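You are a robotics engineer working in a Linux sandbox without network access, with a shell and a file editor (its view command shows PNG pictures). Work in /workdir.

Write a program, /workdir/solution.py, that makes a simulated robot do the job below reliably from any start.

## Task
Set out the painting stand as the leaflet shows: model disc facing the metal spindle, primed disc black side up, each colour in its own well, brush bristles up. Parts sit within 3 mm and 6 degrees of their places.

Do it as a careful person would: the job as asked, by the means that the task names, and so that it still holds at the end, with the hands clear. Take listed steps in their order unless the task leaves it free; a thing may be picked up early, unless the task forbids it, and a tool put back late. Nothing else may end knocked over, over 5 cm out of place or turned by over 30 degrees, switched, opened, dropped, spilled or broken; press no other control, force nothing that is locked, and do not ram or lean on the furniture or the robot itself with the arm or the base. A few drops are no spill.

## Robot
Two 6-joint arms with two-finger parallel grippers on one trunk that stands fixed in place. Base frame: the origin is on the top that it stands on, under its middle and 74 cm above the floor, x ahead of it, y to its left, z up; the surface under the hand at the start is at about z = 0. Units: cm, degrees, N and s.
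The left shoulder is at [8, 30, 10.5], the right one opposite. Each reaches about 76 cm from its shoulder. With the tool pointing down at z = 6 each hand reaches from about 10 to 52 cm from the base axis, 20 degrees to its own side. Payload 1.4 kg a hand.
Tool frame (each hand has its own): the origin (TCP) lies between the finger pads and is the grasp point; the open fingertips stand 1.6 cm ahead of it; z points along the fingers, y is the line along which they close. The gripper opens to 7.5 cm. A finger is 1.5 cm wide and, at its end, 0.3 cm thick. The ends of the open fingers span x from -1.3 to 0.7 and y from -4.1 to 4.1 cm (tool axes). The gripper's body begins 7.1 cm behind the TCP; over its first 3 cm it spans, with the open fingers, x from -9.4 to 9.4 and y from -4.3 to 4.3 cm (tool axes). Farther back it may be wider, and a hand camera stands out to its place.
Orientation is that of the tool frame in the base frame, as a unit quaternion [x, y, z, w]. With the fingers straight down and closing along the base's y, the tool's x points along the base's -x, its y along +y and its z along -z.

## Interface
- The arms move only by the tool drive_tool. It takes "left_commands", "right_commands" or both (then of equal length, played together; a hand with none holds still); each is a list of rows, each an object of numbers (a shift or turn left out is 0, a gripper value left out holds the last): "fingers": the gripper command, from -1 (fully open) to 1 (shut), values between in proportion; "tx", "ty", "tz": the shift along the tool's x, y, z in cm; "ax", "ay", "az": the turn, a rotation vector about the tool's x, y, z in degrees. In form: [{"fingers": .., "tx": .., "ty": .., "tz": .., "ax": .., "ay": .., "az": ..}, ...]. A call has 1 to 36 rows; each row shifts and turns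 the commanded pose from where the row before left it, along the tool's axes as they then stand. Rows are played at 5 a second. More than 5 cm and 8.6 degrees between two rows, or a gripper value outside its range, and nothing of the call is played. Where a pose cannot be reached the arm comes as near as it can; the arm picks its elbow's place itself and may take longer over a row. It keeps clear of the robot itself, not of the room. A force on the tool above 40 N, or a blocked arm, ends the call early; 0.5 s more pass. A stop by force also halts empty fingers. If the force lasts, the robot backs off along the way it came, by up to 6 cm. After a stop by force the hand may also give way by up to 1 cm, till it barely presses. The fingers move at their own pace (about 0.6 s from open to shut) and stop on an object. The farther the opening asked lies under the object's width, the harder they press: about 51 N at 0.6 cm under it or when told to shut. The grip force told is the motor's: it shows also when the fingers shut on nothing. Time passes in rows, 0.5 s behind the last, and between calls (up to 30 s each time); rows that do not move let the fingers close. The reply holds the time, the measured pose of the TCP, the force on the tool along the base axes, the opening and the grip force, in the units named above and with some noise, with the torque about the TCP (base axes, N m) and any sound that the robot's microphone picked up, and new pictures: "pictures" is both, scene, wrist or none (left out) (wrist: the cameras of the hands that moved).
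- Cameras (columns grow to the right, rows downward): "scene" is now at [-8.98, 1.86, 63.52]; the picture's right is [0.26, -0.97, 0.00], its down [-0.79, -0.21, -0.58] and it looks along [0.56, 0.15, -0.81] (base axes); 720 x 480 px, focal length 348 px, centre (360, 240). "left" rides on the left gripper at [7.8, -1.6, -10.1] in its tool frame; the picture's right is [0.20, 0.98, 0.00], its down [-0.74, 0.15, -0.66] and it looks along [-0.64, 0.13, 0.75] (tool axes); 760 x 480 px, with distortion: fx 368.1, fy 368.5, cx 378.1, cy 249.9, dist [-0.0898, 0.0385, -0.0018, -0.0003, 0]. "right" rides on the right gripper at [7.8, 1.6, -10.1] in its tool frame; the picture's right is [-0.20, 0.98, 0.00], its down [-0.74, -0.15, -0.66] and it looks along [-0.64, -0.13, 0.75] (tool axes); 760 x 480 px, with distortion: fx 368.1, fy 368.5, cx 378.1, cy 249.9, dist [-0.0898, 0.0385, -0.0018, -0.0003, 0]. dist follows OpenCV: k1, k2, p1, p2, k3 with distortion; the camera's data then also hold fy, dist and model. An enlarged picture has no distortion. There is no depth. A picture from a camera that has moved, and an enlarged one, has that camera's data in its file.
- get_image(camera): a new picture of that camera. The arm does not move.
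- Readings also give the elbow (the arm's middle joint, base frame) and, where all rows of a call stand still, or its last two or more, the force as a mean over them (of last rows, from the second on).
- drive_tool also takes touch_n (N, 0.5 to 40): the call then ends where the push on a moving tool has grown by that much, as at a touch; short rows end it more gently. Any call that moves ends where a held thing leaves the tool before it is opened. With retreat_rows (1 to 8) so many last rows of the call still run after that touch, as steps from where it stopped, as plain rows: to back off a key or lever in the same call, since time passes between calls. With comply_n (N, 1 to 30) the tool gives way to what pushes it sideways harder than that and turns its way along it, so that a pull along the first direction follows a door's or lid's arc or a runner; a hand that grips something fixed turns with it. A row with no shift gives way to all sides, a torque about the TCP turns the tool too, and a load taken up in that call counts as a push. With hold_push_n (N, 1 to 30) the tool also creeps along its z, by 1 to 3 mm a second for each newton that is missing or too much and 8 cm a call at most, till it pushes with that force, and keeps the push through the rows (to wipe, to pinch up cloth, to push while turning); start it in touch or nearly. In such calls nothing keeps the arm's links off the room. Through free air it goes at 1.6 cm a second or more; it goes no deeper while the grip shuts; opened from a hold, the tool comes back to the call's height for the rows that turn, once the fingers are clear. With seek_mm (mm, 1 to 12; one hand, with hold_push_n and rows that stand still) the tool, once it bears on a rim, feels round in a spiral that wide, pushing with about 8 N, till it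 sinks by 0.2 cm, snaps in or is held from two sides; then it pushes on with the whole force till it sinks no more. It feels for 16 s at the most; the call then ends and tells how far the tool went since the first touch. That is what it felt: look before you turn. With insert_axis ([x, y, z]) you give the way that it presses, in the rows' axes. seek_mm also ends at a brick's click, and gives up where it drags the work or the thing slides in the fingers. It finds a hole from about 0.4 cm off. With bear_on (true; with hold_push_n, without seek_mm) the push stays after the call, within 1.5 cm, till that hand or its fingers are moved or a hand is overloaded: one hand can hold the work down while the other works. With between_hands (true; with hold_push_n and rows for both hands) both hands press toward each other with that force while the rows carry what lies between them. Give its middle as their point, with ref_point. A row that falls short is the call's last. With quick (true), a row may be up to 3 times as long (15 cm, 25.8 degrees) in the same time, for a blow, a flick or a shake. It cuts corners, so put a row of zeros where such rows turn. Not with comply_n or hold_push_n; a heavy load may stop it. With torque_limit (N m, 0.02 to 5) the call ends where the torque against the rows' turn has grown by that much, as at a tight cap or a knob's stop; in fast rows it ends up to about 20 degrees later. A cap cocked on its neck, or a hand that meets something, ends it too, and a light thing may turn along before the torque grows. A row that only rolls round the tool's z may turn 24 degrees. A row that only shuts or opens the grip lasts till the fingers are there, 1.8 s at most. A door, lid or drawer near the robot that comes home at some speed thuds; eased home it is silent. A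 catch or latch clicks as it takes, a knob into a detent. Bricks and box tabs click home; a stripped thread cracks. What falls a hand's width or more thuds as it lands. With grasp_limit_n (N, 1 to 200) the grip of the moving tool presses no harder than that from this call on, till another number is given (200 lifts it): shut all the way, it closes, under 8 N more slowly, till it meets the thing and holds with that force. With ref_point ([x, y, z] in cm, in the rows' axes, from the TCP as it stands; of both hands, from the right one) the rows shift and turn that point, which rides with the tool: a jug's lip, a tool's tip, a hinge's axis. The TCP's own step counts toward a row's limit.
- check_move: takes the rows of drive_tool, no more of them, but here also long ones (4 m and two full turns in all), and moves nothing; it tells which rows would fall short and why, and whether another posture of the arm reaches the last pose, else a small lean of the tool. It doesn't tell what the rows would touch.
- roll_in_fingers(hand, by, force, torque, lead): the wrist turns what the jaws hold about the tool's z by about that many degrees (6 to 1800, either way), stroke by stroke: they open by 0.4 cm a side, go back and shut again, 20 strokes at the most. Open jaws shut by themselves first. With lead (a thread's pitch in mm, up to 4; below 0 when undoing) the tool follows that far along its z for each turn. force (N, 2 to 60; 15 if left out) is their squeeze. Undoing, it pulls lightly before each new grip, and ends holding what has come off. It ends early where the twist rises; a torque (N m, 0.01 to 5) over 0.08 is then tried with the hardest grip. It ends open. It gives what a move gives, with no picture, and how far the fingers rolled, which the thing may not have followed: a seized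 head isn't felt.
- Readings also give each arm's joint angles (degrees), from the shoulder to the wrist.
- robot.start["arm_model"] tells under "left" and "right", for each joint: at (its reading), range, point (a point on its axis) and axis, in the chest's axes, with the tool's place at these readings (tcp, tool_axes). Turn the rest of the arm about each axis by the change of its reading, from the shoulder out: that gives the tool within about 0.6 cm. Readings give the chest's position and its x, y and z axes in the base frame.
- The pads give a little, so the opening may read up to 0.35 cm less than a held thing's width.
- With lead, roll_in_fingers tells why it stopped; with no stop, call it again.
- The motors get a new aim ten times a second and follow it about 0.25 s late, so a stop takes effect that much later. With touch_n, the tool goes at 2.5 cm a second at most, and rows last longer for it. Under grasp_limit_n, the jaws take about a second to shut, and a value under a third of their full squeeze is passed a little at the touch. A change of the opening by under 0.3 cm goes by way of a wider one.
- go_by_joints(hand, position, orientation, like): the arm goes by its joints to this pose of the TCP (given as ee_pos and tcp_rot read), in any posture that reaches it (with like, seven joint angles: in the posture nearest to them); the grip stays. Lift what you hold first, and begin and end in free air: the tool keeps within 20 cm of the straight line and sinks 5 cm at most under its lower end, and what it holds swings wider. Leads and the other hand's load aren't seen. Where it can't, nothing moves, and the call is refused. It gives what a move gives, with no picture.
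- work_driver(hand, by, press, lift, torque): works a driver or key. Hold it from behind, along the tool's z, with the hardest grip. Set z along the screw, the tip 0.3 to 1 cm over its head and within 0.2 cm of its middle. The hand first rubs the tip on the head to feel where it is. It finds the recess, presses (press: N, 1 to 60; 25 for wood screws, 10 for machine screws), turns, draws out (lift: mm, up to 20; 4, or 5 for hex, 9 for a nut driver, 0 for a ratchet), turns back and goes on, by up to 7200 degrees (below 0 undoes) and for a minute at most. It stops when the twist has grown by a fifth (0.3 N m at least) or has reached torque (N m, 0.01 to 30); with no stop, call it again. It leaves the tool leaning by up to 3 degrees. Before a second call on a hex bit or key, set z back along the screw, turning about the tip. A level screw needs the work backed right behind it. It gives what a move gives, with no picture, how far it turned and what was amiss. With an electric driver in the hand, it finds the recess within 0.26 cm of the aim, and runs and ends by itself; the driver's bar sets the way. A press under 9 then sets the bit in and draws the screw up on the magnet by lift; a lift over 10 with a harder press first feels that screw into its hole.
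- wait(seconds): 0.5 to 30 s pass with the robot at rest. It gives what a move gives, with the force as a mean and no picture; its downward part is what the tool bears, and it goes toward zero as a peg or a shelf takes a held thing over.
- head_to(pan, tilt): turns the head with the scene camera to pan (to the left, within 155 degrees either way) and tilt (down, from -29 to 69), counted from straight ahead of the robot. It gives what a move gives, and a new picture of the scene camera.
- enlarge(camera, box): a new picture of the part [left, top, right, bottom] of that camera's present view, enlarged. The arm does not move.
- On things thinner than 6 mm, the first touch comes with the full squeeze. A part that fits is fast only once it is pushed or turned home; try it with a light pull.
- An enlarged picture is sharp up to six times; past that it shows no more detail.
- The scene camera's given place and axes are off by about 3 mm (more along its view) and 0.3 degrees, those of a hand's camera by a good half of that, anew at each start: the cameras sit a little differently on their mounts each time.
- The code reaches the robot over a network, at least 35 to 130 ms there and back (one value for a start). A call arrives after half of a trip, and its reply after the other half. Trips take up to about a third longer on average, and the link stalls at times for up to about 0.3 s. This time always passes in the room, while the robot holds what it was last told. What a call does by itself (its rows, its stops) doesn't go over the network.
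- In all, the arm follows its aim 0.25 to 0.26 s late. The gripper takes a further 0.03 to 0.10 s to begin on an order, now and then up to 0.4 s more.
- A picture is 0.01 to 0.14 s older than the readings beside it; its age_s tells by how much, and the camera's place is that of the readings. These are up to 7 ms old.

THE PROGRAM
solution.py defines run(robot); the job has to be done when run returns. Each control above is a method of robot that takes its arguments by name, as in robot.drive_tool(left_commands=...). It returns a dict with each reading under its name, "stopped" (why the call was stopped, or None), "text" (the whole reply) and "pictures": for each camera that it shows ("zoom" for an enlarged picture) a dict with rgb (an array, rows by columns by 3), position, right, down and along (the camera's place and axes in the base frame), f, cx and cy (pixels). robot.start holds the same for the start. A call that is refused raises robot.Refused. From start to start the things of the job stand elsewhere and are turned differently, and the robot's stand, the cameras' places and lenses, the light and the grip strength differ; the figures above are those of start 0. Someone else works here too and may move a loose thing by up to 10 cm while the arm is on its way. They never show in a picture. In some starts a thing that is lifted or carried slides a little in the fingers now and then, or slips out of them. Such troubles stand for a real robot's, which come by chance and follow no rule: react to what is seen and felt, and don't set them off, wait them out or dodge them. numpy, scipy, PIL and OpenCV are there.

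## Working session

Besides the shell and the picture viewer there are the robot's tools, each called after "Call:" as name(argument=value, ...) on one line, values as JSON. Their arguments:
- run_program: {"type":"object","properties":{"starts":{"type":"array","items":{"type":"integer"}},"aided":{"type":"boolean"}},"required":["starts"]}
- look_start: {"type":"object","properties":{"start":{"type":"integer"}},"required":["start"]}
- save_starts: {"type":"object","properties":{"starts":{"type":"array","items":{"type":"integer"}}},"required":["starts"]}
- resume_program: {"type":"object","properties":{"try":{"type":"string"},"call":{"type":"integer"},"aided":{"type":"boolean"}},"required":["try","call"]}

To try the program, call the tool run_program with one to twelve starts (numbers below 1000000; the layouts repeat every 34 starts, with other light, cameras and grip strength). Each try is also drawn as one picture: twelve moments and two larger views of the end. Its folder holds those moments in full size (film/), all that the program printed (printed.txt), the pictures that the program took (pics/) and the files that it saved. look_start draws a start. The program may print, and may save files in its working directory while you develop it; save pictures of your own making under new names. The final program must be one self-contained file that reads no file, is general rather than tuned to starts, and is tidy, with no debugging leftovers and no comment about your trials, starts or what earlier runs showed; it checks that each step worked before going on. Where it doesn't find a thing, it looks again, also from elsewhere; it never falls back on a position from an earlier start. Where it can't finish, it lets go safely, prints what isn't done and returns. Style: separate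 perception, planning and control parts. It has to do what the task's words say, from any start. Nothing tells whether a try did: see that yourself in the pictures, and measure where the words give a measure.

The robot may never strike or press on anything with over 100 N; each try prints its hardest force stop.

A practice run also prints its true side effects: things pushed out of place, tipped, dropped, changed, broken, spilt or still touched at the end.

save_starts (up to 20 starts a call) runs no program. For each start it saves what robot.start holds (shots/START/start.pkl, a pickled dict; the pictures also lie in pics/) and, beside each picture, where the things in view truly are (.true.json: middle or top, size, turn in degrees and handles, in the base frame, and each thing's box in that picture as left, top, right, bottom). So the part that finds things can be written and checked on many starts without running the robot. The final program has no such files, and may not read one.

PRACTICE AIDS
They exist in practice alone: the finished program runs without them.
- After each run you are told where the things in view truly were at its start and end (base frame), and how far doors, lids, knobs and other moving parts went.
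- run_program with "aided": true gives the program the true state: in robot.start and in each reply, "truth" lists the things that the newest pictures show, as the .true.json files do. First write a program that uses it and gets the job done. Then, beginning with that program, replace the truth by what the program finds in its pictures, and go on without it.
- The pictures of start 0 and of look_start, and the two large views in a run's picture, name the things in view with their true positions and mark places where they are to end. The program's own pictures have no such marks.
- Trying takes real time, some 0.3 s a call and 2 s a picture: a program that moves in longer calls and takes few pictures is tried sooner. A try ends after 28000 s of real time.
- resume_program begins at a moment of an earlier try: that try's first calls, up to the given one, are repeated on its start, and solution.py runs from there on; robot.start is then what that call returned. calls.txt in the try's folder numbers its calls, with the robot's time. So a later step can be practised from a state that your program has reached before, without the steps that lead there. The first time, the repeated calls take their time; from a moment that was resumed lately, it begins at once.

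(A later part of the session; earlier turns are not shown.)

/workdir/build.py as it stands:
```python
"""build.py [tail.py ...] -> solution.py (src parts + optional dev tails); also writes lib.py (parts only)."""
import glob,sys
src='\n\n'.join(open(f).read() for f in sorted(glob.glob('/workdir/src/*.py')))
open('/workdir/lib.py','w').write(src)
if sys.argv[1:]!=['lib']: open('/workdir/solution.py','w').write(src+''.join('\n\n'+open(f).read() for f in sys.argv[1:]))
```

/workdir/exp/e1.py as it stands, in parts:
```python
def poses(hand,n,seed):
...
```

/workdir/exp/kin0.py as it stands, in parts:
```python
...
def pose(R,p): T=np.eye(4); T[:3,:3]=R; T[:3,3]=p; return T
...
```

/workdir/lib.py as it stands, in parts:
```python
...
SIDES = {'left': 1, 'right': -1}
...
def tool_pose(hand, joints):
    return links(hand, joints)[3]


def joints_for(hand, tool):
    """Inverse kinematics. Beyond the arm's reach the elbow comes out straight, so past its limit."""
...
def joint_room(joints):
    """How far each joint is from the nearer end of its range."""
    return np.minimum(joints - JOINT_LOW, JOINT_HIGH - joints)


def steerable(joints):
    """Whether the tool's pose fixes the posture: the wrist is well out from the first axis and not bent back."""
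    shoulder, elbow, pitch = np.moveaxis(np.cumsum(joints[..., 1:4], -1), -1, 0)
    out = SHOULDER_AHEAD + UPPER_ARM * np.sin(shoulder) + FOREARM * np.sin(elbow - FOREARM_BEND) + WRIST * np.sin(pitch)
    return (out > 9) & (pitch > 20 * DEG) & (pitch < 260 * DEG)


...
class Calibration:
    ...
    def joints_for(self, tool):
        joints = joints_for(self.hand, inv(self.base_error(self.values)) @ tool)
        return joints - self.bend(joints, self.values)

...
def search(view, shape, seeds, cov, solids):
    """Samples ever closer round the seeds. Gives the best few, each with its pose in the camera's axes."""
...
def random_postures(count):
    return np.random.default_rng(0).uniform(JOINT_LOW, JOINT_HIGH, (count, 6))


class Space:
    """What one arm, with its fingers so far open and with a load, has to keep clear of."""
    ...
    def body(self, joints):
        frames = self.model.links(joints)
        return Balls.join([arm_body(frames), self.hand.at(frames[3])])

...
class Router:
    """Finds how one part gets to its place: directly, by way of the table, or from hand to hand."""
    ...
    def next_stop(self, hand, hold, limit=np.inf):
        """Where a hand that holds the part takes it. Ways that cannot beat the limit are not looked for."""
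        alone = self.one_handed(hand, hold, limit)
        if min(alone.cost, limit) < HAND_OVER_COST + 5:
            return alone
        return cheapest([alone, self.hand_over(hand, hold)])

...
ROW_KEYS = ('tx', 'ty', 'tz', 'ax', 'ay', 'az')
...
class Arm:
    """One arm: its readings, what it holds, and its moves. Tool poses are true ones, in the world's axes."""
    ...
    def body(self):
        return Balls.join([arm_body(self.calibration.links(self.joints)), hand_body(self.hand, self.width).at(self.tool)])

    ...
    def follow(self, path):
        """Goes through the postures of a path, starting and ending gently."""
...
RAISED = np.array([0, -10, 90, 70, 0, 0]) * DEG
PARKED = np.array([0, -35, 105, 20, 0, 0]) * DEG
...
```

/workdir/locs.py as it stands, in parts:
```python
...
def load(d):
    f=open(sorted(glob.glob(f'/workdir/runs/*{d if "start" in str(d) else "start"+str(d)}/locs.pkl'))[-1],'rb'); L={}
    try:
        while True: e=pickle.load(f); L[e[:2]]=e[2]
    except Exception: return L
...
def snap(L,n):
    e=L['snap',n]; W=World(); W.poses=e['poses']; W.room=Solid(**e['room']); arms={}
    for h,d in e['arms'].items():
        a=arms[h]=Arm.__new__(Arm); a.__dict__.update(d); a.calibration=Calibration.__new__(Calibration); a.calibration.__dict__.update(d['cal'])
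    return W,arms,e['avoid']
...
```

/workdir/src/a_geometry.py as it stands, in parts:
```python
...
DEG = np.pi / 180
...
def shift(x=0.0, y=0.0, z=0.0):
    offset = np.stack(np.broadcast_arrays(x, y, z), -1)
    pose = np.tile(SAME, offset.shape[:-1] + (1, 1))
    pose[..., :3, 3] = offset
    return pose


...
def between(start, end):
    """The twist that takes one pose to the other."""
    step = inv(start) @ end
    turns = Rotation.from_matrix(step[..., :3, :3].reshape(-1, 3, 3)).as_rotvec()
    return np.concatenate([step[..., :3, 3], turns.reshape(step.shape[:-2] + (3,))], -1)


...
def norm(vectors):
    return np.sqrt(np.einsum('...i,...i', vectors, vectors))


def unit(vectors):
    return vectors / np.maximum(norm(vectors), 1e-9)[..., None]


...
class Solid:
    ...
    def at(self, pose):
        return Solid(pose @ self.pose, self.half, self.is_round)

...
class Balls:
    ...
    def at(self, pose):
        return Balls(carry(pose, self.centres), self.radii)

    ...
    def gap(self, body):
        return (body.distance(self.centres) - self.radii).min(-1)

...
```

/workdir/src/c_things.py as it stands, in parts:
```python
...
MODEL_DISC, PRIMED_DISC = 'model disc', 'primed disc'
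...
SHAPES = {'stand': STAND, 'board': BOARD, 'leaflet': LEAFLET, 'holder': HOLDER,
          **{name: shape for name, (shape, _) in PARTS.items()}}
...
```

Call:
run_program(starts=[0,23,2,4], aided=true)

```text
start 0: the program ran to its end; ended at 497 s after 275 calls; force stops 0; side effects: none; picture: runs/010_start0/film.png
truly, at the start (base frame, cm): painting stand middle [32.0, 15.7, 4.9], turned -90.0 degrees; model flower disc middle [34.9, 41.9, 7.0], turned -85.0 degrees; primed black disc middle [27.9, 41.3, 7.0], turned -85.0 degrees; white paint jar middle [11.5, -5.1, 2.3], turned 61.0 degrees; blue paint jar middle [12.9, -12.9, 2.3], turned -81.0 degrees; green paint jar middle [14.0, 19.3, 2.3], turned -57.0 degrees; violet paint jar middle [25.6, -27.2, 2.8], turned -17.0 degrees; red paint jar middle [41.6, -21.5, 3.2], turned 92.0 degrees; yellow paint jar middle [37.9, -27.8, 2.8], turned 107.0 degrees; blue flat brush middle [40.6, -12.0, 9.9], turned -92.0 degrees; twin disc holder middle [31.1, 41.6, 1.6], turned -85.0 degrees; painting stand leaflet middle [58.8, 27.5, 13.3], turned -95.0 degrees; paint jar board middle [32.7, -15.3, 1.8], turned -92.0 degrees
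truly, at the end (base frame, cm): painting stand middle [32.0, 15.7, 4.9], turned -90.0 degrees; model flower disc middle [39.8, 24.3, 6.9], turned -90.0 degrees; primed black disc middle [29.3, 23.6, 8.6], turned -45.0 degrees; white paint jar middle [38.5, 9.9, 3.7], turned -103.0 degrees; blue paint jar middle [38.5, 3.4, 3.7], turned -22.0 degrees; green paint jar middle [32.1, 10.0, 3.7], turned -72.0 degrees; violet paint jar middle [32.0, 3.4, 3.7], turned 178.0 degrees; red paint jar middle [25.7, 10.0, 3.7], turned 110.0 degrees; yellow paint jar middle [25.7, 3.3, 3.7], turned -59.0 degrees; blue flat brush middle [36.7, 15.6, 9.4], turned -89.0 degrees; painting stand leaflet middle [58.8, 27.5, 13.3], turned -95.0 degrees; twin disc holder middle [31.1, 41.6, 1.6], turned -85.0 degrees; paint jar board middle [32.7, -15.3, 1.8], turned -92.0 degrees
The stand is set out.

start 23: the program ran to its end; ended at 448 s after 263 calls; force stops 0; side effects: none; picture: runs/010_start23/film.png
truly, at the start (base frame, cm): painting stand middle [32.3, -16.0, 4.9], turned -90.0 degrees; model flower disc middle [34.5, 9.9, 7.0], turned -95.0 degrees; primed black disc middle [27.5, 10.5, 7.0], turned -95.0 degrees; white paint jar middle [12.0, -59.8, 2.3], turned 52.0 degrees; blue paint jar middle [17.8, -51.0, 2.3], turned 162.0 degrees; green paint jar middle [44.9, -65.0, 2.3], turned -1.0 degrees; violet paint jar middle [31.6, -50.3, 3.2], turned -117.0 degrees; red paint jar middle [37.0, -36.8, 3.2], turned -146.0 degrees; yellow paint jar middle [40.2, -54.3, 3.2], turned -67.0 degrees; blue flat brush middle [40.4, -42.9, 9.9], turned -90.0 degrees; twin disc holder middle [30.8, 10.2, 1.6], turned -95.0 degrees; paint jar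 board middle [32.6, -46.5, 1.8], turned -90.0 degrees; brush box middle [27.0, -92.3, 1.0], turned 1.0 degrees; red tub middle [24.6, -99.7, 1.8], turned -87.0 degrees; painting stand leaflet middle [58.0, -9.7, 13.3], turned -103.0 degrees
truly, at the end (base frame, cm): painting stand middle [32.3, -16.0, 4.9], turned -90.0 degrees; model flower disc middle [39.7, -7.7, 6.9], turned -90.0 degrees; primed black disc middle [29.5, -8.3, 8.6], turned 44.0 degrees; white paint jar middle [38.7, -21.8, 3.7], turned 145.0 degrees; blue paint jar middle [38.7, -28.4, 3.7], turned -180.0 degrees; green paint jar middle [32.4, -21.8, 3.7], turned 11.0 degrees; violet paint jar middle [32.2, -28.4, 3.7], turned -102.0 degrees; red paint jar middle [26.0, -21.8, 3.7], turned 155.0 degrees; yellow paint jar middle [25.9, -28.4, 3.7], turned -40.0 degrees; blue flat brush middle [37.2, -16.5, 9.4], turned -85.0 degrees; painting stand leaflet middle [58.0, -9.7, 13.3], turned -103.0 degrees; paint jar board middle [32.6, -46.5, 1.8], turned -90.0 degrees
The stand is set out.

start 2: the program ran to its end; ended at 655 s after 410 calls; force stops 0; side effects: none; picture: runs/010_start2/film.png
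truly, at the start (base frame, cm): painting stand middle [31.7, 15.9, 4.9], turned -86.0 degrees; model flower disc middle [34.2, 43.7, 7.0], turned -92.0 degrees; white paint jar middle [15.6, -23.0, 2.3], turned 138.0 degrees; blue paint jar middle [45.8, -32.2, 2.3], turned 82.0 degrees; green paint jar middle [14.4, -3.0, 2.3], turned -66.0 degrees; violet paint jar middle [16.5, -13.9, 2.3], turned 176.0 degrees; red paint jar middle [57.6, -13.1, 2.3], turned -48.0 degrees; yellow paint jar middle [22.9, -29.5, 2.3], turned 80.0 degrees; blue flat brush middle [40.7, -10.0, 9.9], turned -89.0 degrees; painting stand leaflet middle [59.5, 26.4, 13.3], turned -95.0 degrees; twin disc holder middle [30.4, 43.9, 1.6], turned -92.0 degrees; paint jar board middle [33.0, -13.7, 1.8], turned -89.0 degrees; brush box middle [27.0, -62.3, 1.0], turned 1.0 degrees; red tub middle [24.6, -69.7, 1.8], turned -87.0 degrees
truly, at the end (base frame, cm): painting stand middle [31.7, 15.9, 4.9], turned -86.0 degrees; model flower disc middle [38.6, 24.8, 6.9], turned -86.0 degrees; primed black disc middle [28.5, 23.6, 8.6], turned -27.0 degrees; white paint jar middle [38.5, 10.6, 3.7], turned -89.0 degrees; blue paint jar middle [38.8, 4.0, 3.7], turned 145.0 degrees; green paint jar middle [32.1, 10.2, 3.7], turned 132.0 degrees; violet paint jar middle [32.5, 3.5, 3.7], turned -4.0 degrees; red paint jar middle [25.8, 9.8, 3.7], turned -42.0 degrees; yellow paint jar middle [26.2, 3.2, 3.7], turned -111.0 degrees; blue flat brush middle [36.7, 16.1, 9.3], turned -86.0 degrees; painting stand leaflet middle [59.5, 26.4, 13.3], turned -95.0 degrees; twin disc holder middle [30.4, 43.9, 1.6], turned -92.0 degrees; paint jar board middle [33.0, -13.7, 1.8], turned -89.0 degrees
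Setback: the left arm fell short
Setback: the left hand does not get to its aim
Setback: the left arm fell short
Setback: the white met something on its way down
Setback: the white met something on its way down
Setback: the white met something on its way down
Setback: the green is not where it was
The stand is set out.

start 4: the program ran to its end; ended at 485 s after 285 calls; force stops 0; side effects: none; picture: runs/010_start4/film.png
truly, at the start (base frame, cm): painting stand middle [31.9, 20.8, 4.9], turned -83.0 degrees; model flower disc middle [34.8, 46.3, 7.0], turned -91.0 degrees; primed black disc middle [27.8, 46.4, 7.0], turned -91.0 degrees; white paint jar middle [11.2, 3.1, 2.3], turned 69.0 degrees; blue paint jar middle [14.2, -3.9, 2.3], turned -97.0 degrees; green paint jar middle [26.4, -9.3, 3.2], turned 66.0 degrees; violet paint jar middle [38.5, -19.6, 3.2], turned 107.0 degrees; red paint jar middle [17.2, -26.3, 2.3], turned 42.0 degrees; yellow paint jar middle [59.2, -4.5, 2.3], turned -20.0 degrees; blue flat brush middle [40.4, -7.9, 9.9], turned -90.0 degrees; painting stand leaflet middle [59.0, 25.8, 13.3], turned -93.0 degrees; twin disc holder middle [31.1, 46.4, 1.6], turned -91.0 degrees; paint jar board middle [32.6, -11.5, 1.8], turned -90.0 degrees; brush box middle [27.0, -57.3, 1.0], turned 1.0 degrees; red tub middle [24.6, -64.7, 1.8], turned -87.0 degrees
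truly, at the end (base frame, cm): painting stand middle [31.9, 20.8, 4.9], turned -83.0 degrees; model flower disc middle [38.2, 29.9, 6.9], turned -83.0 degrees; primed black disc middle [28.2, 28.2, 8.6], turned -23.0 degrees; white paint jar middle [39.0, 15.9, 3.7], turned -98.0 degrees; blue paint jar middle [39.8, 9.4, 3.7], turned -54.0 degrees; green paint jar middle [32.7, 15.1, 3.7], turned 109.0 degrees; violet paint jar middle [33.5, 8.6, 3.7], turned 161.0 degrees; red paint jar middle [26.4, 14.2, 3.7], turned 139.0 degrees; yellow paint jar middle [27.2, 7.7, 3.7], turned -10.0 degrees; blue flat brush middle [36.5, 20.9, 9.4], turned -83.0 degrees; painting stand leaflet middle [59.0, 25.8, 13.3], turned -93.0 degrees; twin disc holder middle [31.1, 46.4, 1.6], turned -91.0 degrees
The stand is set out.
```

```bash
cd /workdir
cp -r src src_v1; for s in 0 23 2 4; do echo "== $s"; grep "truth model\|find -> model\|truth brush\|find -> brush\|END\|calibrate" runs/010_start$s/log.txt | cut -c1-170; done; grep -v "loc.*head" runs/010_start2/log.txt | tail -22 | cut -c1-170
```

```text
== 0
  9    8   find -> model disc [34.72 42.13 7.01] [-0.99 -0.09 0.05]
 17    8   find -> brush [40.68 -11.68 9.68] [0. -0. 1.]
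 35   81  calibrate -> left [0.5 0.1 -0.4 -0.4 0.6 -0.3 -0. 1.1 -0. 1.4 1.1 0.6 -0.5 0.4 -0.3 0.5 -0.7 0.2 -1.1 -0.4 -0.2 1. 0. 0.5]
 51  141  calibrate -> right [-0. 0.2 0.3 0.1 -0.3 -0.3 0. 1.1 0.5 1.1 0.5 0.3 0.3 0.1 -0.4 -0.2 -0.8 -0. 0.9 -0.9 -0.2 0.1 0.6 0.1]
 76  175  find -> model disc [39.32 24.43 6.91] [-1. -0. 0.01] off [0.02 -0.01 0.11]
174  338    truth model disc [39.8, 24.3, 6.9] -90.0 86
178  346  find -> model disc [39.53 24.48 6.94] [-1. -0. 0.07] off [-0.03 0.01 -0.11]
271  491    truth brush [36.7, 15.6, 9.4] -89.0 2
275  497  find -> brush [36.49 15.79 9.16] [-0.01 0.02 1.] off [-0.15 -0.06 -0.]
275  497 END real 569 cpu 61
== 23
  8   11   find -> model disc [34.22 9.84 6.97] [-1. 0.08 0.05]
 19   11   find -> brush [40.13 -42.89 9.74] [-0. -0. 1.]
 36   71  calibrate -> left [-0.7 -0. -0.1 -2. -1.2 -1.7 0. 0.7 -0. 0.5 0.8 0.4 -1.9 0.2 -0.1 0.4 -0.6 -0.2 0.2 -0.9 -0.1 -0.6 0.6 0.3]
 54  142  calibrate -> right [0. 0.3 0.5 -0.2 0. -0. -0. 0.2 0.2 1.7 0.5 -0.9 -0.2 0. -0.5 -0.2 -0.9 0. 1.5 -1.1 -0.5 -0. 0.9 0.2]
 81  173  find -> model disc [39.41 -7.76 6.89] [-1. 0. -0.01] off [0.12 -0.02 0.1]
259  442    truth brush [37.2, -16.5, 9.4] -85.0 3
263  448  find -> brush [36.73 -16.47 9.18] [0.03 -0.01 1.] off [0.03 0.12 0.03]
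263  448 END real 522 cpu 54
== 2
  8    8   find -> model disc [34.25 43.98 6.97] [-1. 0.04 0.05]
 17    8   find -> brush [40.94 -9.69 9.7] [0. 0. 1.]
 34   77  calibrate -> left [-0. 0.7 0.1 0.9 0.1 -0.8 -0. 0.9 0.2 0.8 0.9 0.6 0.9 0.5 -0.8 0.1 -1.1 -0. -0.4 -1.2 -1.3 0.3 0.1 0.2]
 50  124  calibrate -> right [0. 0.4 0.5 -0.5 0.2 0. 0. 1.1 0.3 0.9 0.2 0.4 -0.2 0.3 -0.2 -0.3 -1. 0. 1.3 0.2 0.3 0.5 0.2 -0.3]
 71  154  find -> model disc [38.63 25.1 6.9] [-1. -0.06 0.01] off [0.01 -0.02 0.14]
336  555    truth brush [36.4, 16.2, 9.4] -85.0 3
340  562  find -> brush [36.3 16.39 9.15] [-0.02 0.04 1.] off [-0.25 -0.11 -0.01]
346  574   truth brush [36.3, 16.4, 9.3] -85.0 4
358  586    truth brush [36.6, 15.6, 9.4] -85.0 3
362  595  find -> brush [36.49 15.87 9.15] [0. -0.04 1.] off [0.29 0.04 -0.01]
382  618    truth brush [36.4, 15.4, 9.4] -86.0 3
387  625  find -> brush [36.48 15.75 9.18] [0.03 -0.05 1.] off [0.4 0.03 0.03]
405  649    truth brush [36.7, 16.1, 9.3] -86.0 5
410  654  find -> brush [36.39 16.25 9.15] [-0.01 0.01 1.] off [-0.09 -0.05 -0.]
410  654 END real 736 cpu 77
== 4
  8    8   find -> model disc [35.62 46.34 6.94] [-1. 0.01 0.04]
 17    8   find -> brush [41.14 -7.81 9.68] [0. -0. 1.]
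 33   65  calibrate -> left [-0.2 0.5 0. -0.3 -0.3 -1. -0. 0.3 -0. 0.6 0.1 -0.1 0.3 0.2 -0.6 0.3 -1. -0.1 0.4 -0.4 0.7 -1.1 0.2 -0.1]
 49  118  calibrate -> right [0. 0. 0.3 -1. 0.1 0.7 0. 1.3 0.4 0.7 0.6 0.2 -0.3 -0.1 -0. -0.4 -0.6 0. -0.4 1.1 1.1 -0.7 0.2 0.5]
 71  146    truth model disc [37.9, 29.9, 6.9] -83.0 94
 76  152  find -> model disc [38.66 29.94 6.79] [-0.99 -0.12 -0.07] off [0.16 -0.1 0.45]
 98  183  find -> model disc [38.95 29.99 6.86] [-0.99 -0.12 -0.] off [0.14 -0.03 0.16]
194  343    truth model disc [38.2, 29.9, 6.9] -83.0 90
285  485  find -> brush [37.29 21.03 9.14] [0.01 -0. 1.] off [0.03 -0. 0.]
285  485 END real 562 cpu 56
395  639   follow -> left 1 [-28 -5 104 50 -9 -13] lag [0.06 -0.03 -0.03] 0.72
396  639   loc232 stand hand q 0.87 sh 0.09 obj 0.00 0.0 cam 0.01 0.1
397  639   measure_hold 0.72
398  639    loc234 brush hand q 0.95 sh 0.75 obj 0.32 3.3 cam 0.03 0.0
398  639    loc237 brush hand q 0.97 sh 0.68 obj 0.12 0.9 cam 0.01 0.0
398  639    loc238 brush hand q 0.93 sh 0.80 obj 0.31 3.6 cam 0.02 0.0
398  639    loc241 brush hand q 0.97 sh 0.68 obj 0.24 1.7 cam 0.02 0.0
398  639   measure_hold -> slid [0.1 0. 0.34 -0.67 -1.74 0.38] drift [0.02 -0.01 0.01] TRUE-est [-0.04 0.02 0.51] tilt 1/2
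399  642   glide -> [36.45 16.15 15.21] err [0.06 -0. 0.01] 0.2 0.72 TRUE-est [-0.07 -0.08 0.53] tilt 2/0
400  643   glide -> [36.45 16.15 14.56] err [0.01 -0.02 0.18] 0.4 0.72 TRUE-est [-0.11 0.03 0.52] tilt 2/0
401  644   glide -> [36.45 16.15 14.56] err [-0.02 0. -0.03] 0.0 0.72 TRUE-est [-0.1 0.02 0.52] tilt 2/0
402  645   glide -> [36.45 16.15 13.16] err [0.16 0.09 0.07] 0.4 0.72 TRUE-est [-0.1 -0.07 0.52] tilt 1/0
403  647   glide -> [36.45 16.15 11.71] err [0.09 0.07 -0.02] 0.4 0.72 TRUE-est [-0.03 0.05 0.56] tilt 1/0
403  647   release
404  647    glide -> [36.54 16.22 11.69] err [0.07 0.09 -0.01] 0.1 0.72
405  649    truth brush [36.7, 16.1, 9.3] -86.0 5
406  650   glide -> [34.52 16.74 15.67] err [0.16 -0.03 0.09] 0.2 3.62
407  654 follow -> left 3 [0 -35 105 20 0 0] lag [0.12 0.06 -0.03] 3.62
409  654  find -> stand [31.92 16.28 0.01] [0. 0. 1.]
410  654  find -> brush [36.39 16.25 9.15] [-0.01 0.01 1.] off [-0.09 -0.05 -0.]
410  654 survey -> missing []
410  654 END real 736 cpu 77
```

View /workdir/runs/010_start0/film.png

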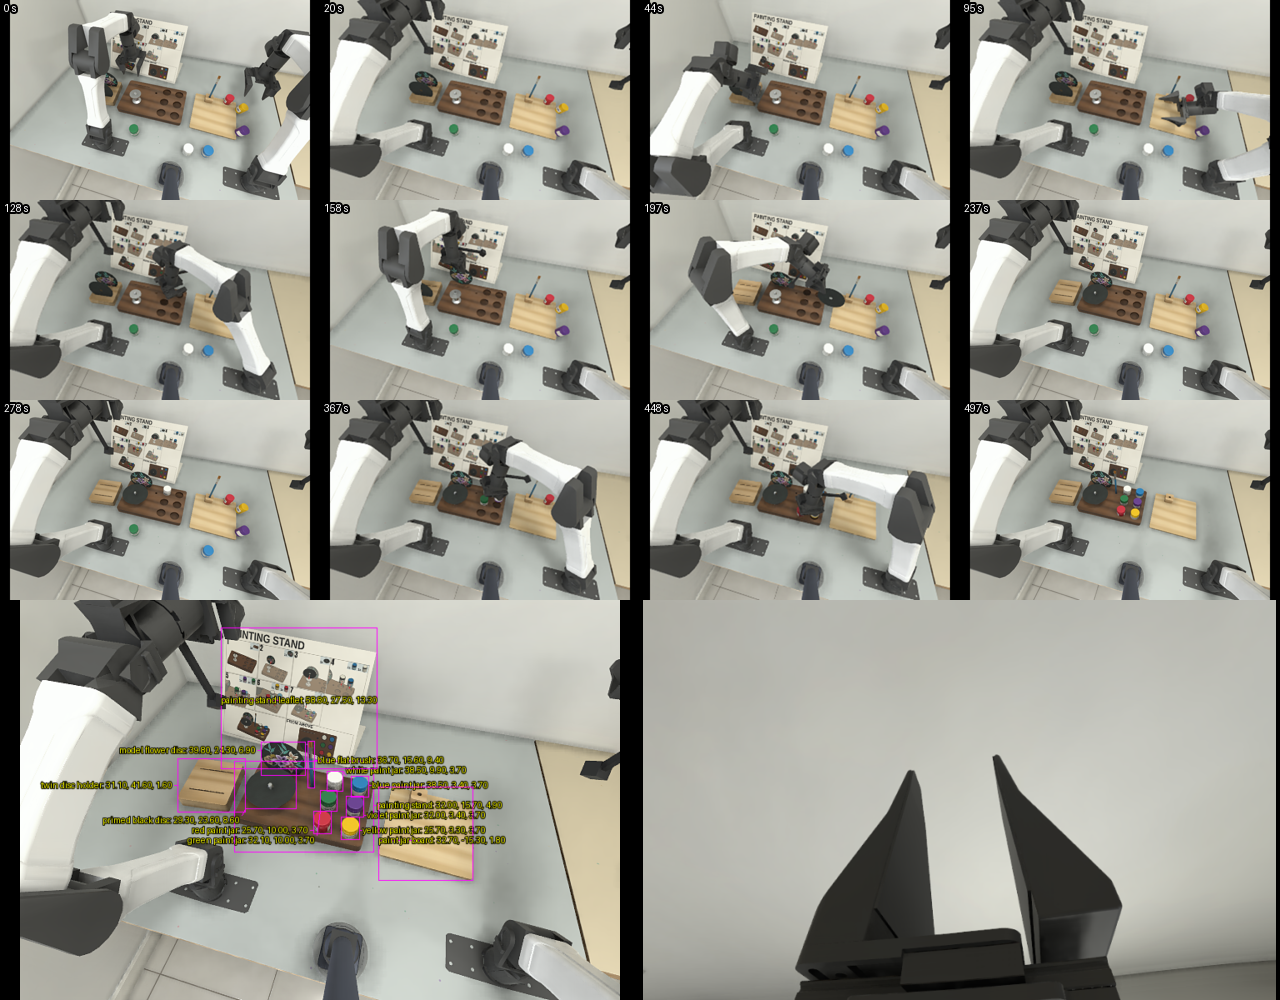

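```bash
cd /workdir && cat > sm.py <<'E'
"""sm.py RUN START.. : one line per measure_hold: error before -> after"""
import sys,re
for s in sys.argv[2:]:
    print('==',s); prev=''
    for l in open(f'runs/{sys.argv[1]}_start{s}/log.txt'):
        if 'pick_up' in l: name=l.split()[3]
        m=re.search(r'TRUE-est (.*)',l)
        if 'measure_hold ->' in l: print(l.split()[0],name,prev,'->',m and m[1].replace('tilt ',''),re.search(r'slid \[(.*?)\]',l)[1].split()[4])
        if m: prev=m[1].replace('tilt ','')
E
python3 sm.py 010 0 23 2 4 | sed 's/0\././g'; awk '$1>=166 && $1<=175' runs/010_start0/log.txt | grep -v loc| cut -c1-140;  awk '$1>=188 && $1<=195' runs/010_start4/log.txt | grep -v loc| cut -c1-140
```

```text
== 0
64 model [.26 -.07 .08] 88/88 -> [.12 .04 .05] 90/90 -.
88 primed [.2 -.07 -.08] 87/87 -> [.02 .08 .07] 90/90 .
101 primed [.02 .08 .07] 90/90 -> [.14 .08 .04] 0/0 .
122 white [.05 .13 -.19] 0/2 -> [.01 .02 .07] 1/1 .31
145 blue [-.02 .07 .09] 0/1 -> [.02 -.01 .15] 1/2 1.34
168 green [.12 .11 .01] 0/1 -> [-.01 .02 .12] 1/0 .36
190 violet [-.14 .05 .2] 19/18 -> [.01 .13 .21] 1/1 1.06
214 red [-.03 .06 .17] 0/1 -> [.14 .06 .13] 1/2 1.48
238 yellow [-.15 .04 .16] 18/17 -> [.12 .13 .12] 0/1 .41
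262 brush [.01 -.14 .11] 0/0 -> [.12 .09 .12] 0/0 -.09
== 23
68 model [.05 -.05 .06] 87/87 -> [.06 .04 .14] 90/90 .
93 primed [.14 -.01 .04] 87/87 -> [.05 -. .18] 3/3 -.
116 white [-.07 -.1 .02] 0/1 -> [.04 -.06 .18] 0/1 1.63
139 blue [-.04 -.02 .14] 0/1 -> [.08 -.01 .24] 1/1 .46
160 green [-.01 -.11 .15] 0/1 -> [.11 .01 .2] 1/1 1.43
184 violet [.02 .02 .18] 0/1 -> [-.01 -.05 .25] 1/0 .52
207 red [.13 .15 .13] 0/0 -> [.04 -.06 .2] 1/1 .46
230 yellow [-.01 .08 -.06] 0/1 -> [.06 -.05 .14] 1/1 .48
252 brush [-.02 -.01 .07] 0/2 -> [.31 -.07 .03] 2/1 -.54
== 2
61 model [.09 .07 .23] 87/87 -> [.06 .08 .05] 89/89 .
82 primed [.09 -.05 .03] 87/87 -> [.1 .07 .02] 114/114 -.
96 primed [.1 .07 .02] 114/114 -> [.02 .01 .16] 0/0 -.
159 white [-.05 -.08 -.14] 1/1 -> [.11 .13 .17] 0/1 .95
166 white [.15 .06 .1] 1/0 -> [.12 .03 .13] 1/0 -.1
174 white [.05 -.04 .11] 1/1 -> [-. .1 .17] 2/1 -.12
183 white [-.01 .13 .15] 1/0 -> [.07 .03 .19] 1/0 .02
204 blue [.06 .07 .15] 0/1 -> [.08 -. .14] 1/1 1.36
233 green [.13 .11 -.06] 0/1 -> [-.03 -.03 .19] 1/1 .57
257 violet [.21 .15 -.16] 0/2 -> [-.04 -.02 .06] 4/3 3.36
280 red [-.08 -.01 .26] 0/2 -> [.03 .04 .16] 2/2 2.19
303 yellow [.12 -.06 .05] 0/1 -> [.12 .06 .15] 1/1 .74
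327 brush [.04 -.03 .14] 0/1 -> [.11 .03 .13] 1/0 .23
350 brush [.06 .08 .25] 4/3 -> [.03 .08 .12] 1/1 -.82
373 brush [.06 -. .16] 3/2 -> [.03 .01 .22] 2/2 1.24
398 brush [.05 -.1 .26] 3/3 -> [-.04 .02 .51] 1/2 -1.74
== 4
62 model [.02 .09 .13] 87/87 -> [.07 .01 .1] 90/89 .
88 model [.01 .19 .26] 94/94 -> [-.11 -. .24] 90/90 -.
108 primed [.05 -.01 .07] 87/87 -> [.16 -.01 .13] 90/90 -.
121 primed [.16 -.01 .13] 90/90 -> [.01 .01 .21] 0/0 -.
145 white [.15 .15 -.2] 0/1 -> [.03 .01 .1] 2/1 .9
166 blue [.05 -.06 -.04] 0/1 -> [.11 .06 .25] 1/0 .68
189 green [.18 -.13 .04] 0/1 -> [.09 -.01 .18] 1/1 1.55
211 violet [.21 .01 .21] 0/1 -> [.11 -.01 .23] 1/1 1.69
233 red [.23 -.01 .05] 0/2 -> [.04 .01 .17] 1/1 1.61
254 yellow [-.11 -.02 .24] 1/1 -> [.15 .03 .25] 1/0 .15
274 brush [.06 -.03 .13] 0/2 -> [.04 . .14] 1/1 1.62
166  330   follow -> left 1 [-50 14 95 73 -11 86] lag [0.01 -0.04 0.01] 3.87
167  330   measure_hold 3.87
168  330   measure_hold -> slid [0.02 -0. 0.06 0.32 0.36 0.06] drift [-0.05 -0.09 0.02] TRUE-est [-0.01 0.02 0.12] tilt 1/0
169  332   glide -> [32.11 10.25 7.13] err [0.06 -0. -0.] 0.6 3.87 TRUE-est [0.01 0.01 0.19] tilt 0/0
170  333   glide -> [32.11 10.25 6.48] err [-0.06 0.04 -0.02] 0.4 3.87 TRUE-est [0.03 0.16 0.15] tilt 1/0
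171  335   glide -> [32.11 10.25 5.08] err [0.01 0.01 0.09] 0.3 3.87 TRUE-est [0.06 0.09 0.14] tilt 1/0
172  336   glide -> [32.11 10.25 4.63] err [0.06 0.02 0.14] 0.4 3.87 TRUE-est [0.01 0.08 0.14] tilt 1/0
172  336   release
173  336    glide -> [32.16 10.27 4.78] err [-0.01 0.02 0.02] 0.1 3.87
174  338    truth model disc [39.8, 24.3, 6.9] -90.0 86
175  340   glide -> [31.48 9.63 10.21] err [0.05 -0.02 -0.2] 0.3 5.67
188  336   measure_hold 3.87
189  336   measure_hold -> slid [-0.1 0. 0.04 0.34 1.55 -0.12] drift [-0.06 -0.02 -0.02] TRUE-est [0.09 -0.01 0.18] tilt 1/1
190  339   glide -> [33.41 15.18 7.13] err [0.06 -0.1 0.06] 0.2 3.87 TRUE-est [0.13 0.15 0.25] tilt 1/0
191  340   glide -> [33.41 15.18 6.48] err [0.09 -0.02 0.12] 0.4 3.87 TRUE-est [0.1 0.08 0.25] tilt 1/0
192  341   glide -> [33.41 15.18 6.48] err [0.03 -0.06 -0.07] 0.3 3.87 TRUE-est [0.07 0.12 0.23] tilt 1/0
193  342   glide -> [33.41 15.18 5.08] err [0.01 0.02 -0.07] 0.1 3.87 TRUE-est [0.08 0.04 0.23] tilt 1/0
194  343    truth model disc [38.2, 29.9, 6.9] -83.0 90
194  343   glide -> [33.41 15.18 4.63] err [-0.06 -0.06 0.09] 0.1 3.87 TRUE-est [0.15 0.12 0.22] tilt 1/0
194  343   release
195  344    glide -> [33.35 15.12 4.72] err [0. 0.03 0.01] 0.2 3.87
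```

```bash
cd /workdir && awk '$1>=71 && $1<=175' runs/010_start2/log.txt | grep -v "loc[0-9]* \(disc\|white\)\|survey\|carry_on\|measure_hold [0-9]" | sed 's/0\././g' | cut -c1-150 | head -95
```

```text
 71  154  find -> model disc [38.63 25.1 6.9] [-1. -.06 .01] off [.01 -.02 .14]
 72  154  find -> primed disc [27.26 44.24 7.02] [-1. .04 .05]
 72  154 pick_up primed disc ======== real 200
 72  154  first_stop -> 9.3 left [27.26 44.24 7.02]
 72  154  grip left
 74  162   follow -> left 1 [-7 -12 121 75 -30 87] lag [.04 .13 -.06] 3.24
 76  164   glide -> [27.51 4.71 13.36] err [-.02 .05 -.08] .1 3.24
 77  165   glide -> [27.43 42.02 11.12] err [-.04 .08 -.02] .2 3.24
 78  166  grip -> width .05
 79  167  glide -> [27.42 42.08 14.3] err [.03 .06 .04] .3 .05 TRUE-est [.09 -.05 .03] tilt 87/87
 79  167  hand_over 8.4 left [38.05 -.97 18.24] handover
 80  174   follow -> left 2 [-31 1 95 43 40 72] lag [.08 .22 .] .05
 82  174   measure_hold -> slid [-.01 -. -.07 .33 -. -.04] drift [-.02 -.01 .01] TRUE-est [.1 .07 .02] tilt 114/114
 82  174   grip right
 84  181    follow -> right 1 [21 -23 131 6 -45 -41] lag [-.02 . .06] 3.19
 86  182    glide -> [35.48 -7.31 2.32] err [-.03 .05 -.15] .6 3.19
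 87  183    glide -> [36.4 -5. 19.56] err [-.17 .03 -.08] .5 3.19
 88  184    glide -> [36.4 -5. 19.56] err [.06 -.01 .01] .3 3.19
 89  185   grip -> width .05
 89  185   release
 90  186    glide -> [37.79 3.08 21.11] err [.03 .07 -.03] .2 .05
 92  189   glide -> [37.55 6.03 23.25] err [-.02 .09 -.05] .1 3.24
 93  193   follow -> left 1 [1 -35 105 20 1 0] lag [-.02 .13 -.02] 3.24
 93  193  put_down 2.1 right [28.62 23.88 8.6]
 94  198   follow -> right 1 [48 40 112 -61 -45 91] lag [.2 -.11 .05] .05
 95  198   loc77 stand hand q .94 sh .17 obj .00 .0 cam .10 .0
 96  198   measure_hold -> slid [.09 . . .19 -. -.16] drift [-.07 .02 .01] TRUE-est [.02 .01 .16] tilt 0/0
 97  200   glide -> [28.99 19.03 1.85] err [-.02 .04 -.05] .4 .05 TRUE-est [.09 -.04 .12] tilt 0/0
 98  201   glide -> [28.99 19.03 1.2] err [.04 -.01 -.02] .4 .05 TRUE-est [.03 . .13] tilt 0/0
 99  203   glide -> [28.99 19.03 8.8] err [-.03 .01 .07] .4 .05 TRUE-est [.1 -.02 .13] tilt 0/0
100  204   glide -> [28.99 19.03 8.3] err [.1 -.01 .14] .5 .05 TRUE-est [-.02 .11 .15] tilt 0/0
100  204   release
101  204    glide -> [29.09 19.02 8.44] err [-.03 .04 .05] .1 .05
103  207   glide -> [29.28 15.47 8.47] err [.03 .02 -.21] .4 3.24
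104  214 follow -> right 3 [0 -35 105 20 0 0] lag [-.03 .14 .11] 3.24
105  214   loc86 holder head q .95 sh 1.00 obj 1.26 87.7 cam .00 .0
105  214   loc87 holder head q .52 sh 1.00 obj 9.15 178.6 cam .00 .0
105  214   loc88 holder head q .69 sh 1.00 obj 12.58 87.7 cam .00 .0
106  214   loc89 holder head q .93 sh 1.00 obj .10 .1 cam .01 .0
106  214  find -> holder [3.57 44.2 -.06] [-. -. 1.]
107  214  find -> primed disc [28.57 23.84 8.6] [. -. 1.] off [.04 -.05 -.]
107  214 pick_up white ======== real 282
107  214  first_stop -> 2.9 left [15.54 -22.43 2.6]
107  214  grip left
109  224   follow -> left 1 [-83 35 67 45 -6 -10] lag [.12 .17 .17] 5.74
111  225   glide -> [14.69 -2.42 7.57] err [-. .18 -.07] .8 5.74
112  227    REPLY drive_tool ['left hand out of reach, approached as far as the arm can: row 3 (row 3: the arm would meet the other arm; short by 1.0 
114  228    SETBACK the left arm fell short
114  228   release
115  229    glide -> [14.98 -21.24 6.31] err [. . -.01] .0 5.74
117  232   glide -> [13.93 -18.57 1.99] err [.08 .06 -.35] .8 5.74
118  237 follow -> left 1 [0 -35 105 20 0 0] lag [-.02 -.18 -.13] 5.74
119  237 pick_up white ======== real 298
119  237  first_stop -> 3.1 left [15.54 -22.43 2.6]
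119  237  grip left
121  244   follow -> left 1 [-78 36 65 46 11 20] lag [.13 .08 .3] 5.74
123  245   glide -> [15.92 -2.28 7.54] err [-.1 .05 .09] .4 5.74
124  246    REPLY drive_tool ['left hand out of reach, approached as far as the arm can: row 4 (row 4: the arm would meet the other arm; short by .7 c
125  247   glide -> [15.59 -22.59 3.69] err [.17 .94 1.46] .4 5.74
126  248    REPLY drive_tool ['left hand out of reach, approached as far as the arm can: row 1 (row 1: the arm would meet the other arm; short by 1.1 
127  249   glide -> [15.59 -22.59 3.69] err [.26 .93 1.5] .3 5.74
128  250    REPLY drive_tool ['left hand out of reach, approached as far as the arm can: row 1 (row 1: the arm would meet the other arm; short by 1.2 
129  250   glide -> [15.59 -22.59 3.69] err [.16 .81 1.43] .3 5.74
130  251    REPLY drive_tool ['left hand out of reach, approached as far as the arm can: row 1 (row 1: the arm would meet the other arm; short by 1.2 
131  252   glide -> [15.59 -22.59 3.69] err [.17 .8 1.45] .3 5.74
131  252   release
132  253    glide -> [15.76 -21.79 5.14] err [. . .] .0 5.74
134  255   glide -> [16.16 -19. 9.86] err [-.02 .08 -.32] .6 5.74
134  255   SETBACK the left hand does not get to its aim
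135  261 follow -> left 1 [0 -35 105 20 0 0] lag [-.07 -.03 -.07] 5.74
136  261 pick_up white ======== real 317
136  261  first_stop -> 3.6 left [15.54 -22.43 2.6]
136  261  grip left
138  268   follow -> left 1 [-86 44 50 60 -21 -41] lag [.22 .11 .35] 5.74
140  269    REPLY drive_tool ['left hand out of reach, approached as far as the arm can: row 2 (row 2: the arm would meet the other arm; short by .8 c
141  270   glide -> [13.74 -21.16 7.57] err [-.01 .48 .91] .9 5.74
142  271    REPLY drive_tool ['left hand out of reach, approached as far as the arm can: row 1 (row 1: the arm would meet the other arm; short by 1.1 
144  272    SETBACK the left arm fell short
144  272   release
145  273    glide -> [13.74 -2.71 8.35] err [. . .] .0 5.74
147  276   glide -> [11.58 -18.94 13.09] err [.03 -.04 -.14] .2 5.74
148  281 follow -> left 1 [0 -35 105 20 0 0] lag [-.08 -.06 -.05] 5.74
149  281 pick_up white ======== real 336
149  281  first_stop -> 3.6 left [15.54 -22.43 2.6]
149  281  grip left
151  288   follow -> left 1 [-71 39 64 49 33 52] lag [.16 -.09 .27] 5.74
153  290   glide -> [17.44 -2.22 7.12] err [-.02 -.02 .12] .2 5.74
154  291   glide -> [15.63 -22.52 3.7] err [.04 .07 .1] .3 5.74
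155  292  grip -> width 3.89
156  294  glide -> [15.69 -22.65 9.38] err [.11 -.11 .29] .6 3.89 TRUE-est [-.05 -.08 -.14] tilt 1/1
156  294  put_down 1.2 left [38.66 1.89 3.71]
157  299   follow -> left 1 [-40 2 111 33 -26 -34] lag [-.11 -.15 -.16] 3.89
158  299   loc95 stand hand q .96 sh .24 obj .00 .0 cam .11 .2
159  299   measure_hold -> slid [-.21 -.01 .12 .12 .95 -.1] drift [-.03 -.04 -.03] TRUE-est [.11 .13 .17] tilt 0/1
160  303   glide -> [38.5 1.89 7.29] err [-.06 .08 .1] .5 3.89 TRUE-est [.12 .1 .19] tilt 1/1
```

```bash
cd /workdir && awk '$1>=160 && $1<=192' runs/010_start2/log.txt | grep "glide\|truth\|SETB" | sed 's/\([ [-]\)0\./\1./g; s/glide -> //; s/TRUE-est//' | cut -c1-150; cat > a13.py <<'E'
from locs import *
for st,name in ((0,'green'),(4,'green'),(2,'white')):
    L=load(st); ns=[k[1] for k in L if k[0]=='snap']
    for n in ns:
        W,arms,av=snap(L,n); a=next((a for a in arms.values() if a.part==name),None)
        if a:
            s=Router(W,arms,name,av).next_stop(a.hand,a.hold); q=a.calibration.joints_for(s.pose@s.hold)
            b=Space(a,W.room,[],5.7).body(q[None])
            print(st,n,np.degrees(q).round(),{k:(min(b.gap(x.at(W.poses[k]))[0] for x in SHAPES[k].solids).round(2)) for k in (MODEL_DISC,PRIMED_DISC,'stand')}); break
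E
python3 a13.py
```

```text
160  303   [38.5 10.89 7.29] err [-.06 .08 .1] .5 3.89  [.12 .1 .19] tilt 1/1
161  304   [38.5 10.89 6.64] err [-.01 -.01 .12] .4 3.89  [.16 .19 .12] tilt 1/0
162  305   [38.5 10.89 6.64] err [-. .05 -.01] .2 3.89  [.14 .14 .15] tilt 1/0
163  306   [38.5 10.89 5.24] err [-.04 .04 .68] .5 3.89  [.08 -.06 .16] tilt 1/0
164  308   [38.5 10.89 10.59] err [-.11 .03 -.01] .2 3.89  [.15 .06 .1] tilt 1/0
164  308   SETBACK the white met something on its way down
167  310   [38.49 10.89 7.3] err [-.03 .06 -.04] .0 3.89  [.08 .03 .23] tilt 1/0
168  312   [38.49 10.89 6.65] err [-.13 .08 -.04] .0 3.89  [.07 .01 .18] tilt 1/0
169  312   [38.49 10.89 6.65] err [.02 .11 -.04] .3 3.89  [.03 -.03 .18] tilt 1/0
170  313   [38.49 10.89 6.65] err [-.03 -.02 .02] .2 3.89  [.07 .11 .12] tilt 1/0
171  315   [38.49 10.89 5.25] err [.04 -. .68] .5 3.89  [.09 -.01 .26] tilt 1/0
172  316   [38.49 10.89 10.6] err [.08 .03 -.02] .6 3.89  [.05 -.04 .11] tilt 1/1
172  316   SETBACK the white met something on its way down
175  319   [38.62 10.91 7.27] err [.09 -. -.03] .3 3.89  [-.02 .09 .22] tilt 1/0
176  320   [38.62 10.91 6.62] err [-.01 -.12 .01] .3 3.89  [.08 .2 .23] tilt 1/0
177  321   [38.62 10.91 6.62] err [.09 .04 .03] .3 3.89  [-.02 .05 .2] tilt 1/0
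178  321   [38.62 10.91 6.62] err [-.06 -.12 .02] .3 3.89  [.13 .3 .22] tilt 1/0
179  322   [38.62 10.91 6.62] err [.06 .06 .05] .2 3.89  [.02 .12 .19] tilt 1/0
180  324   [38.62 10.91 5.22] err [.02 -.03 .89] .3 3.89  [.04 .12 .14] tilt 1/0
181  325   [38.62 10.91 10.57] err [.09 -.04 .04] .2 3.89  [-.01 .13 .15] tilt 1/0
181  325   SETBACK the white met something on its way down
184  328   [38.33 10.91 7.3] err [.07 .14 -.01] .3 3.89  [.15 .05 .2] tilt 1/0
185  329   [38.33 10.91 6.65] err [-.01 .11 -.03] .3 3.89  [.13 .17 .16] tilt 1/0
186  330   [38.33 10.91 6.65] err [.08 -.04 -.01] .2 3.89  [.13 .23 .15] tilt 1/0
187  331   [38.33 10.91 5.25] err [.07 .1 -.01] .2 3.89  [.04 -.02 .15] tilt 1/0
188  332   [38.5 10.91 4.8] err [-.07 -.04 .11] .3 3.89  [.11 .13 .18] tilt 1/0
189  333    [38.43 10.87 4.91] err [-. .01 .03] .1 3.89
191  336   [34.82 10.65 9.08] err [.01 .13 -.11] .2 5.69
0 165 [-50.  17. 105.  61. -11.  86.] {'model disc': np.float64(6.44), 'primed disc': np.float64(4.35), 'stand': np.float64(0.62)}
4 186 [-29.   2. 119.  40.  -1.  -3.] {'model disc': np.float64(5.79), 'primed disc': np.float64(2.88), 'stand': np.float64(0.74)}
2 156 [-40.   5. 121.  20. -26. -34.] {'model disc': np.float64(3.76), 'primed disc': np.float64(3.72), 'stand': np.float64(1.07)}
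```

```bash
cd /workdir
cat > exp_tail.py <<'E'
import pickle as _pk
def run(robot):
    arms={h:Arm(robot,h) for h in SIDES}; D=[]
    for arm in arms.values(): arm.follow([RAISED,PARKED])
    a=arms['right']; rng=np.random.default_rng(0); Q=random_postures(1500000); Q=Q[steerable(Q)&(joint_room(Q).min(1)>3*DEG)]; T=tool_pose('right',Q)
    for tag,c,n in (('other',(6,30),60),('own',(6,-30),50),('post',(0,0),30)):
        d=T[:,:2,3]-c; ok=np.flatnonzero((norm(d)<(9 if tag!='own' else 11))&(T[:,2,3]>3)&(T[:,2,3]<7)&(T[:,2,2]<-.6)&(d[:,0]>0))
        k=0
        for i in ok:
            out=unit(np.r_[unit(d[i]),rng.uniform(0,.5)]); P=shift(*(np.arange(29,-1,-1)[:,None]*.45*out).T)@T[i]; q=joints_for('right',P)
            if (joint_room(q).min()<0) or not steerable(q).all(): continue
            P=np.concatenate([tool_pose('right',np.array([RAISED+[q[0,0]*f,0,0,0,0,0] for f in(0,.3,.6)]+[(RAISED*[0,1,1,1,1,1]+q[0]*[1.8,1,1,1,1,1])/2])),P])
            steps=between(np.array([a.command,*P[:-1]]),P)/np.repeat([1,DEG],3)
            try: r=robot.check_move(right_commands=[dict(zip(ROW_KEYS,s)) for s in steps.tolist()])
            except robot.Refused as e: continue
            D.append((tag,q,r['text'])); k+=1
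            if k>=n: break
    _pk.dump(D,open('d.pkl','wb'))
E
python3 build.py exp_tail.py
```

```text
(no output)
```

Call:
run_program(starts=[4], aided=true)

```text
start 4: the program ran to its end; ended at 22 s after 115 calls; force stops 0; side effects: none; picture: runs/011_start4/film.png
truly, at the start (base frame, cm): painting stand middle [31.9, 20.8, 4.9], turned -83.0 degrees; model flower disc middle [34.8, 46.3, 7.0], turned -91.0 degrees; primed black disc middle [27.8, 46.4, 7.0], turned -91.0 degrees; white paint jar middle [11.2, 3.1, 2.3], turned 69.0 degrees; blue paint jar middle [14.2, -3.9, 2.3], turned -97.0 degrees; green paint jar middle [26.4, -9.3, 3.2], turned 66.0 degrees; violet paint jar middle [38.5, -19.6, 3.2], turned 107.0 degrees; red paint jar middle [17.2, -26.3, 2.3], turned 42.0 degrees; yellow paint jar middle [59.2, -4.5, 2.3], turned -20.0 degrees; blue flat brush middle [40.4, -7.9, 9.9], turned -90.0 degrees; painting stand leaflet middle [59.0, 25.8, 13.3], turned -93.0 degrees; twin disc holder middle [31.1, 46.4, 1.6], turned -91.0 degrees; paint jar board middle [32.6, -11.5, 1.8], turned -90.0 degrees; brush box middle [27.0, -57.3, 1.0], turned 1.0 degrees; red tub middle [24.6, -64.7, 1.8], turned -87.0 degrees
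truly, at the end (base frame, cm): painting stand middle [31.9, 20.8, 4.9], turned -83.0 degrees; model flower disc middle [34.8, 46.3, 7.0], turned -91.0 degrees; primed black disc middle [27.8, 46.4, 7.0], turned -91.0 degrees; white paint jar middle [11.2, 3.1, 2.3], turned 69.0 degrees; blue paint jar middle [14.2, -3.9, 2.3], turned -97.0 degrees; green paint jar middle [26.4, -9.3, 3.2], turned 66.0 degrees; violet paint jar middle [38.5, -19.6, 3.2], turned 107.0 degrees; red paint jar middle [17.2, -26.3, 2.3], turned 42.0 degrees; yellow paint jar middle [59.2, -4.5, 2.3], turned -20.0 degrees; blue flat brush middle [40.4, -7.9, 9.9], turned -90.0 degrees; painting stand leaflet middle [59.0, 25.8, 13.3], turned -93.0 degrees; twin disc holder middle [31.1, 46.4, 1.6], turned -91.0 degrees
```

```bash
cd /workdir && python3 -c "
import pickle
D=pickle.load(open('runs/011_start4/d.pkl','rb'))
for i in (0,1,70,100): print(D[i][0],D[i][2][:520])"
```

```text
other right hand would fall short: row 22, 23, 24, 25, 26, 27, 28, 29, 30, 31, 32, 33, 34 (row 22: the arm would meet the other arm; short by 0.8 cm and 0.0 degrees; no clear posture reaches the last pose from here)
other right hand would fall short: row 25, 26, 27, 28, 29, 30, 31, 32, 33, 34 (row 25: the arm would meet the other arm; short by 0.7 cm and 0.0 degrees; no clear posture reaches the last pose from here)
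own right hand would fall short: row 17, 18, 19, 20, 21, 22, 23, 24, 25, 26, 27, 28, 29, 30, 31, 32, 33, 34 (row 17: the arm would meet the robot's body; short by 0.5 cm and 0.0 degrees; no clear posture reaches the last pose from here)
post right hand would fall short: row 5, 6, 7, 8, 9, 10, 11, 12, 13, 14, 15, 16, 17, 18, 19, 20, 21, 22, 23, 24, 25, 26, 27, 28, 29, 30, 31, 32, 33, 34 (row 5: the arm would meet the robot's body; short by 10.8 cm and 64.0 degrees; no clear posture reaches the last pose from here)
```

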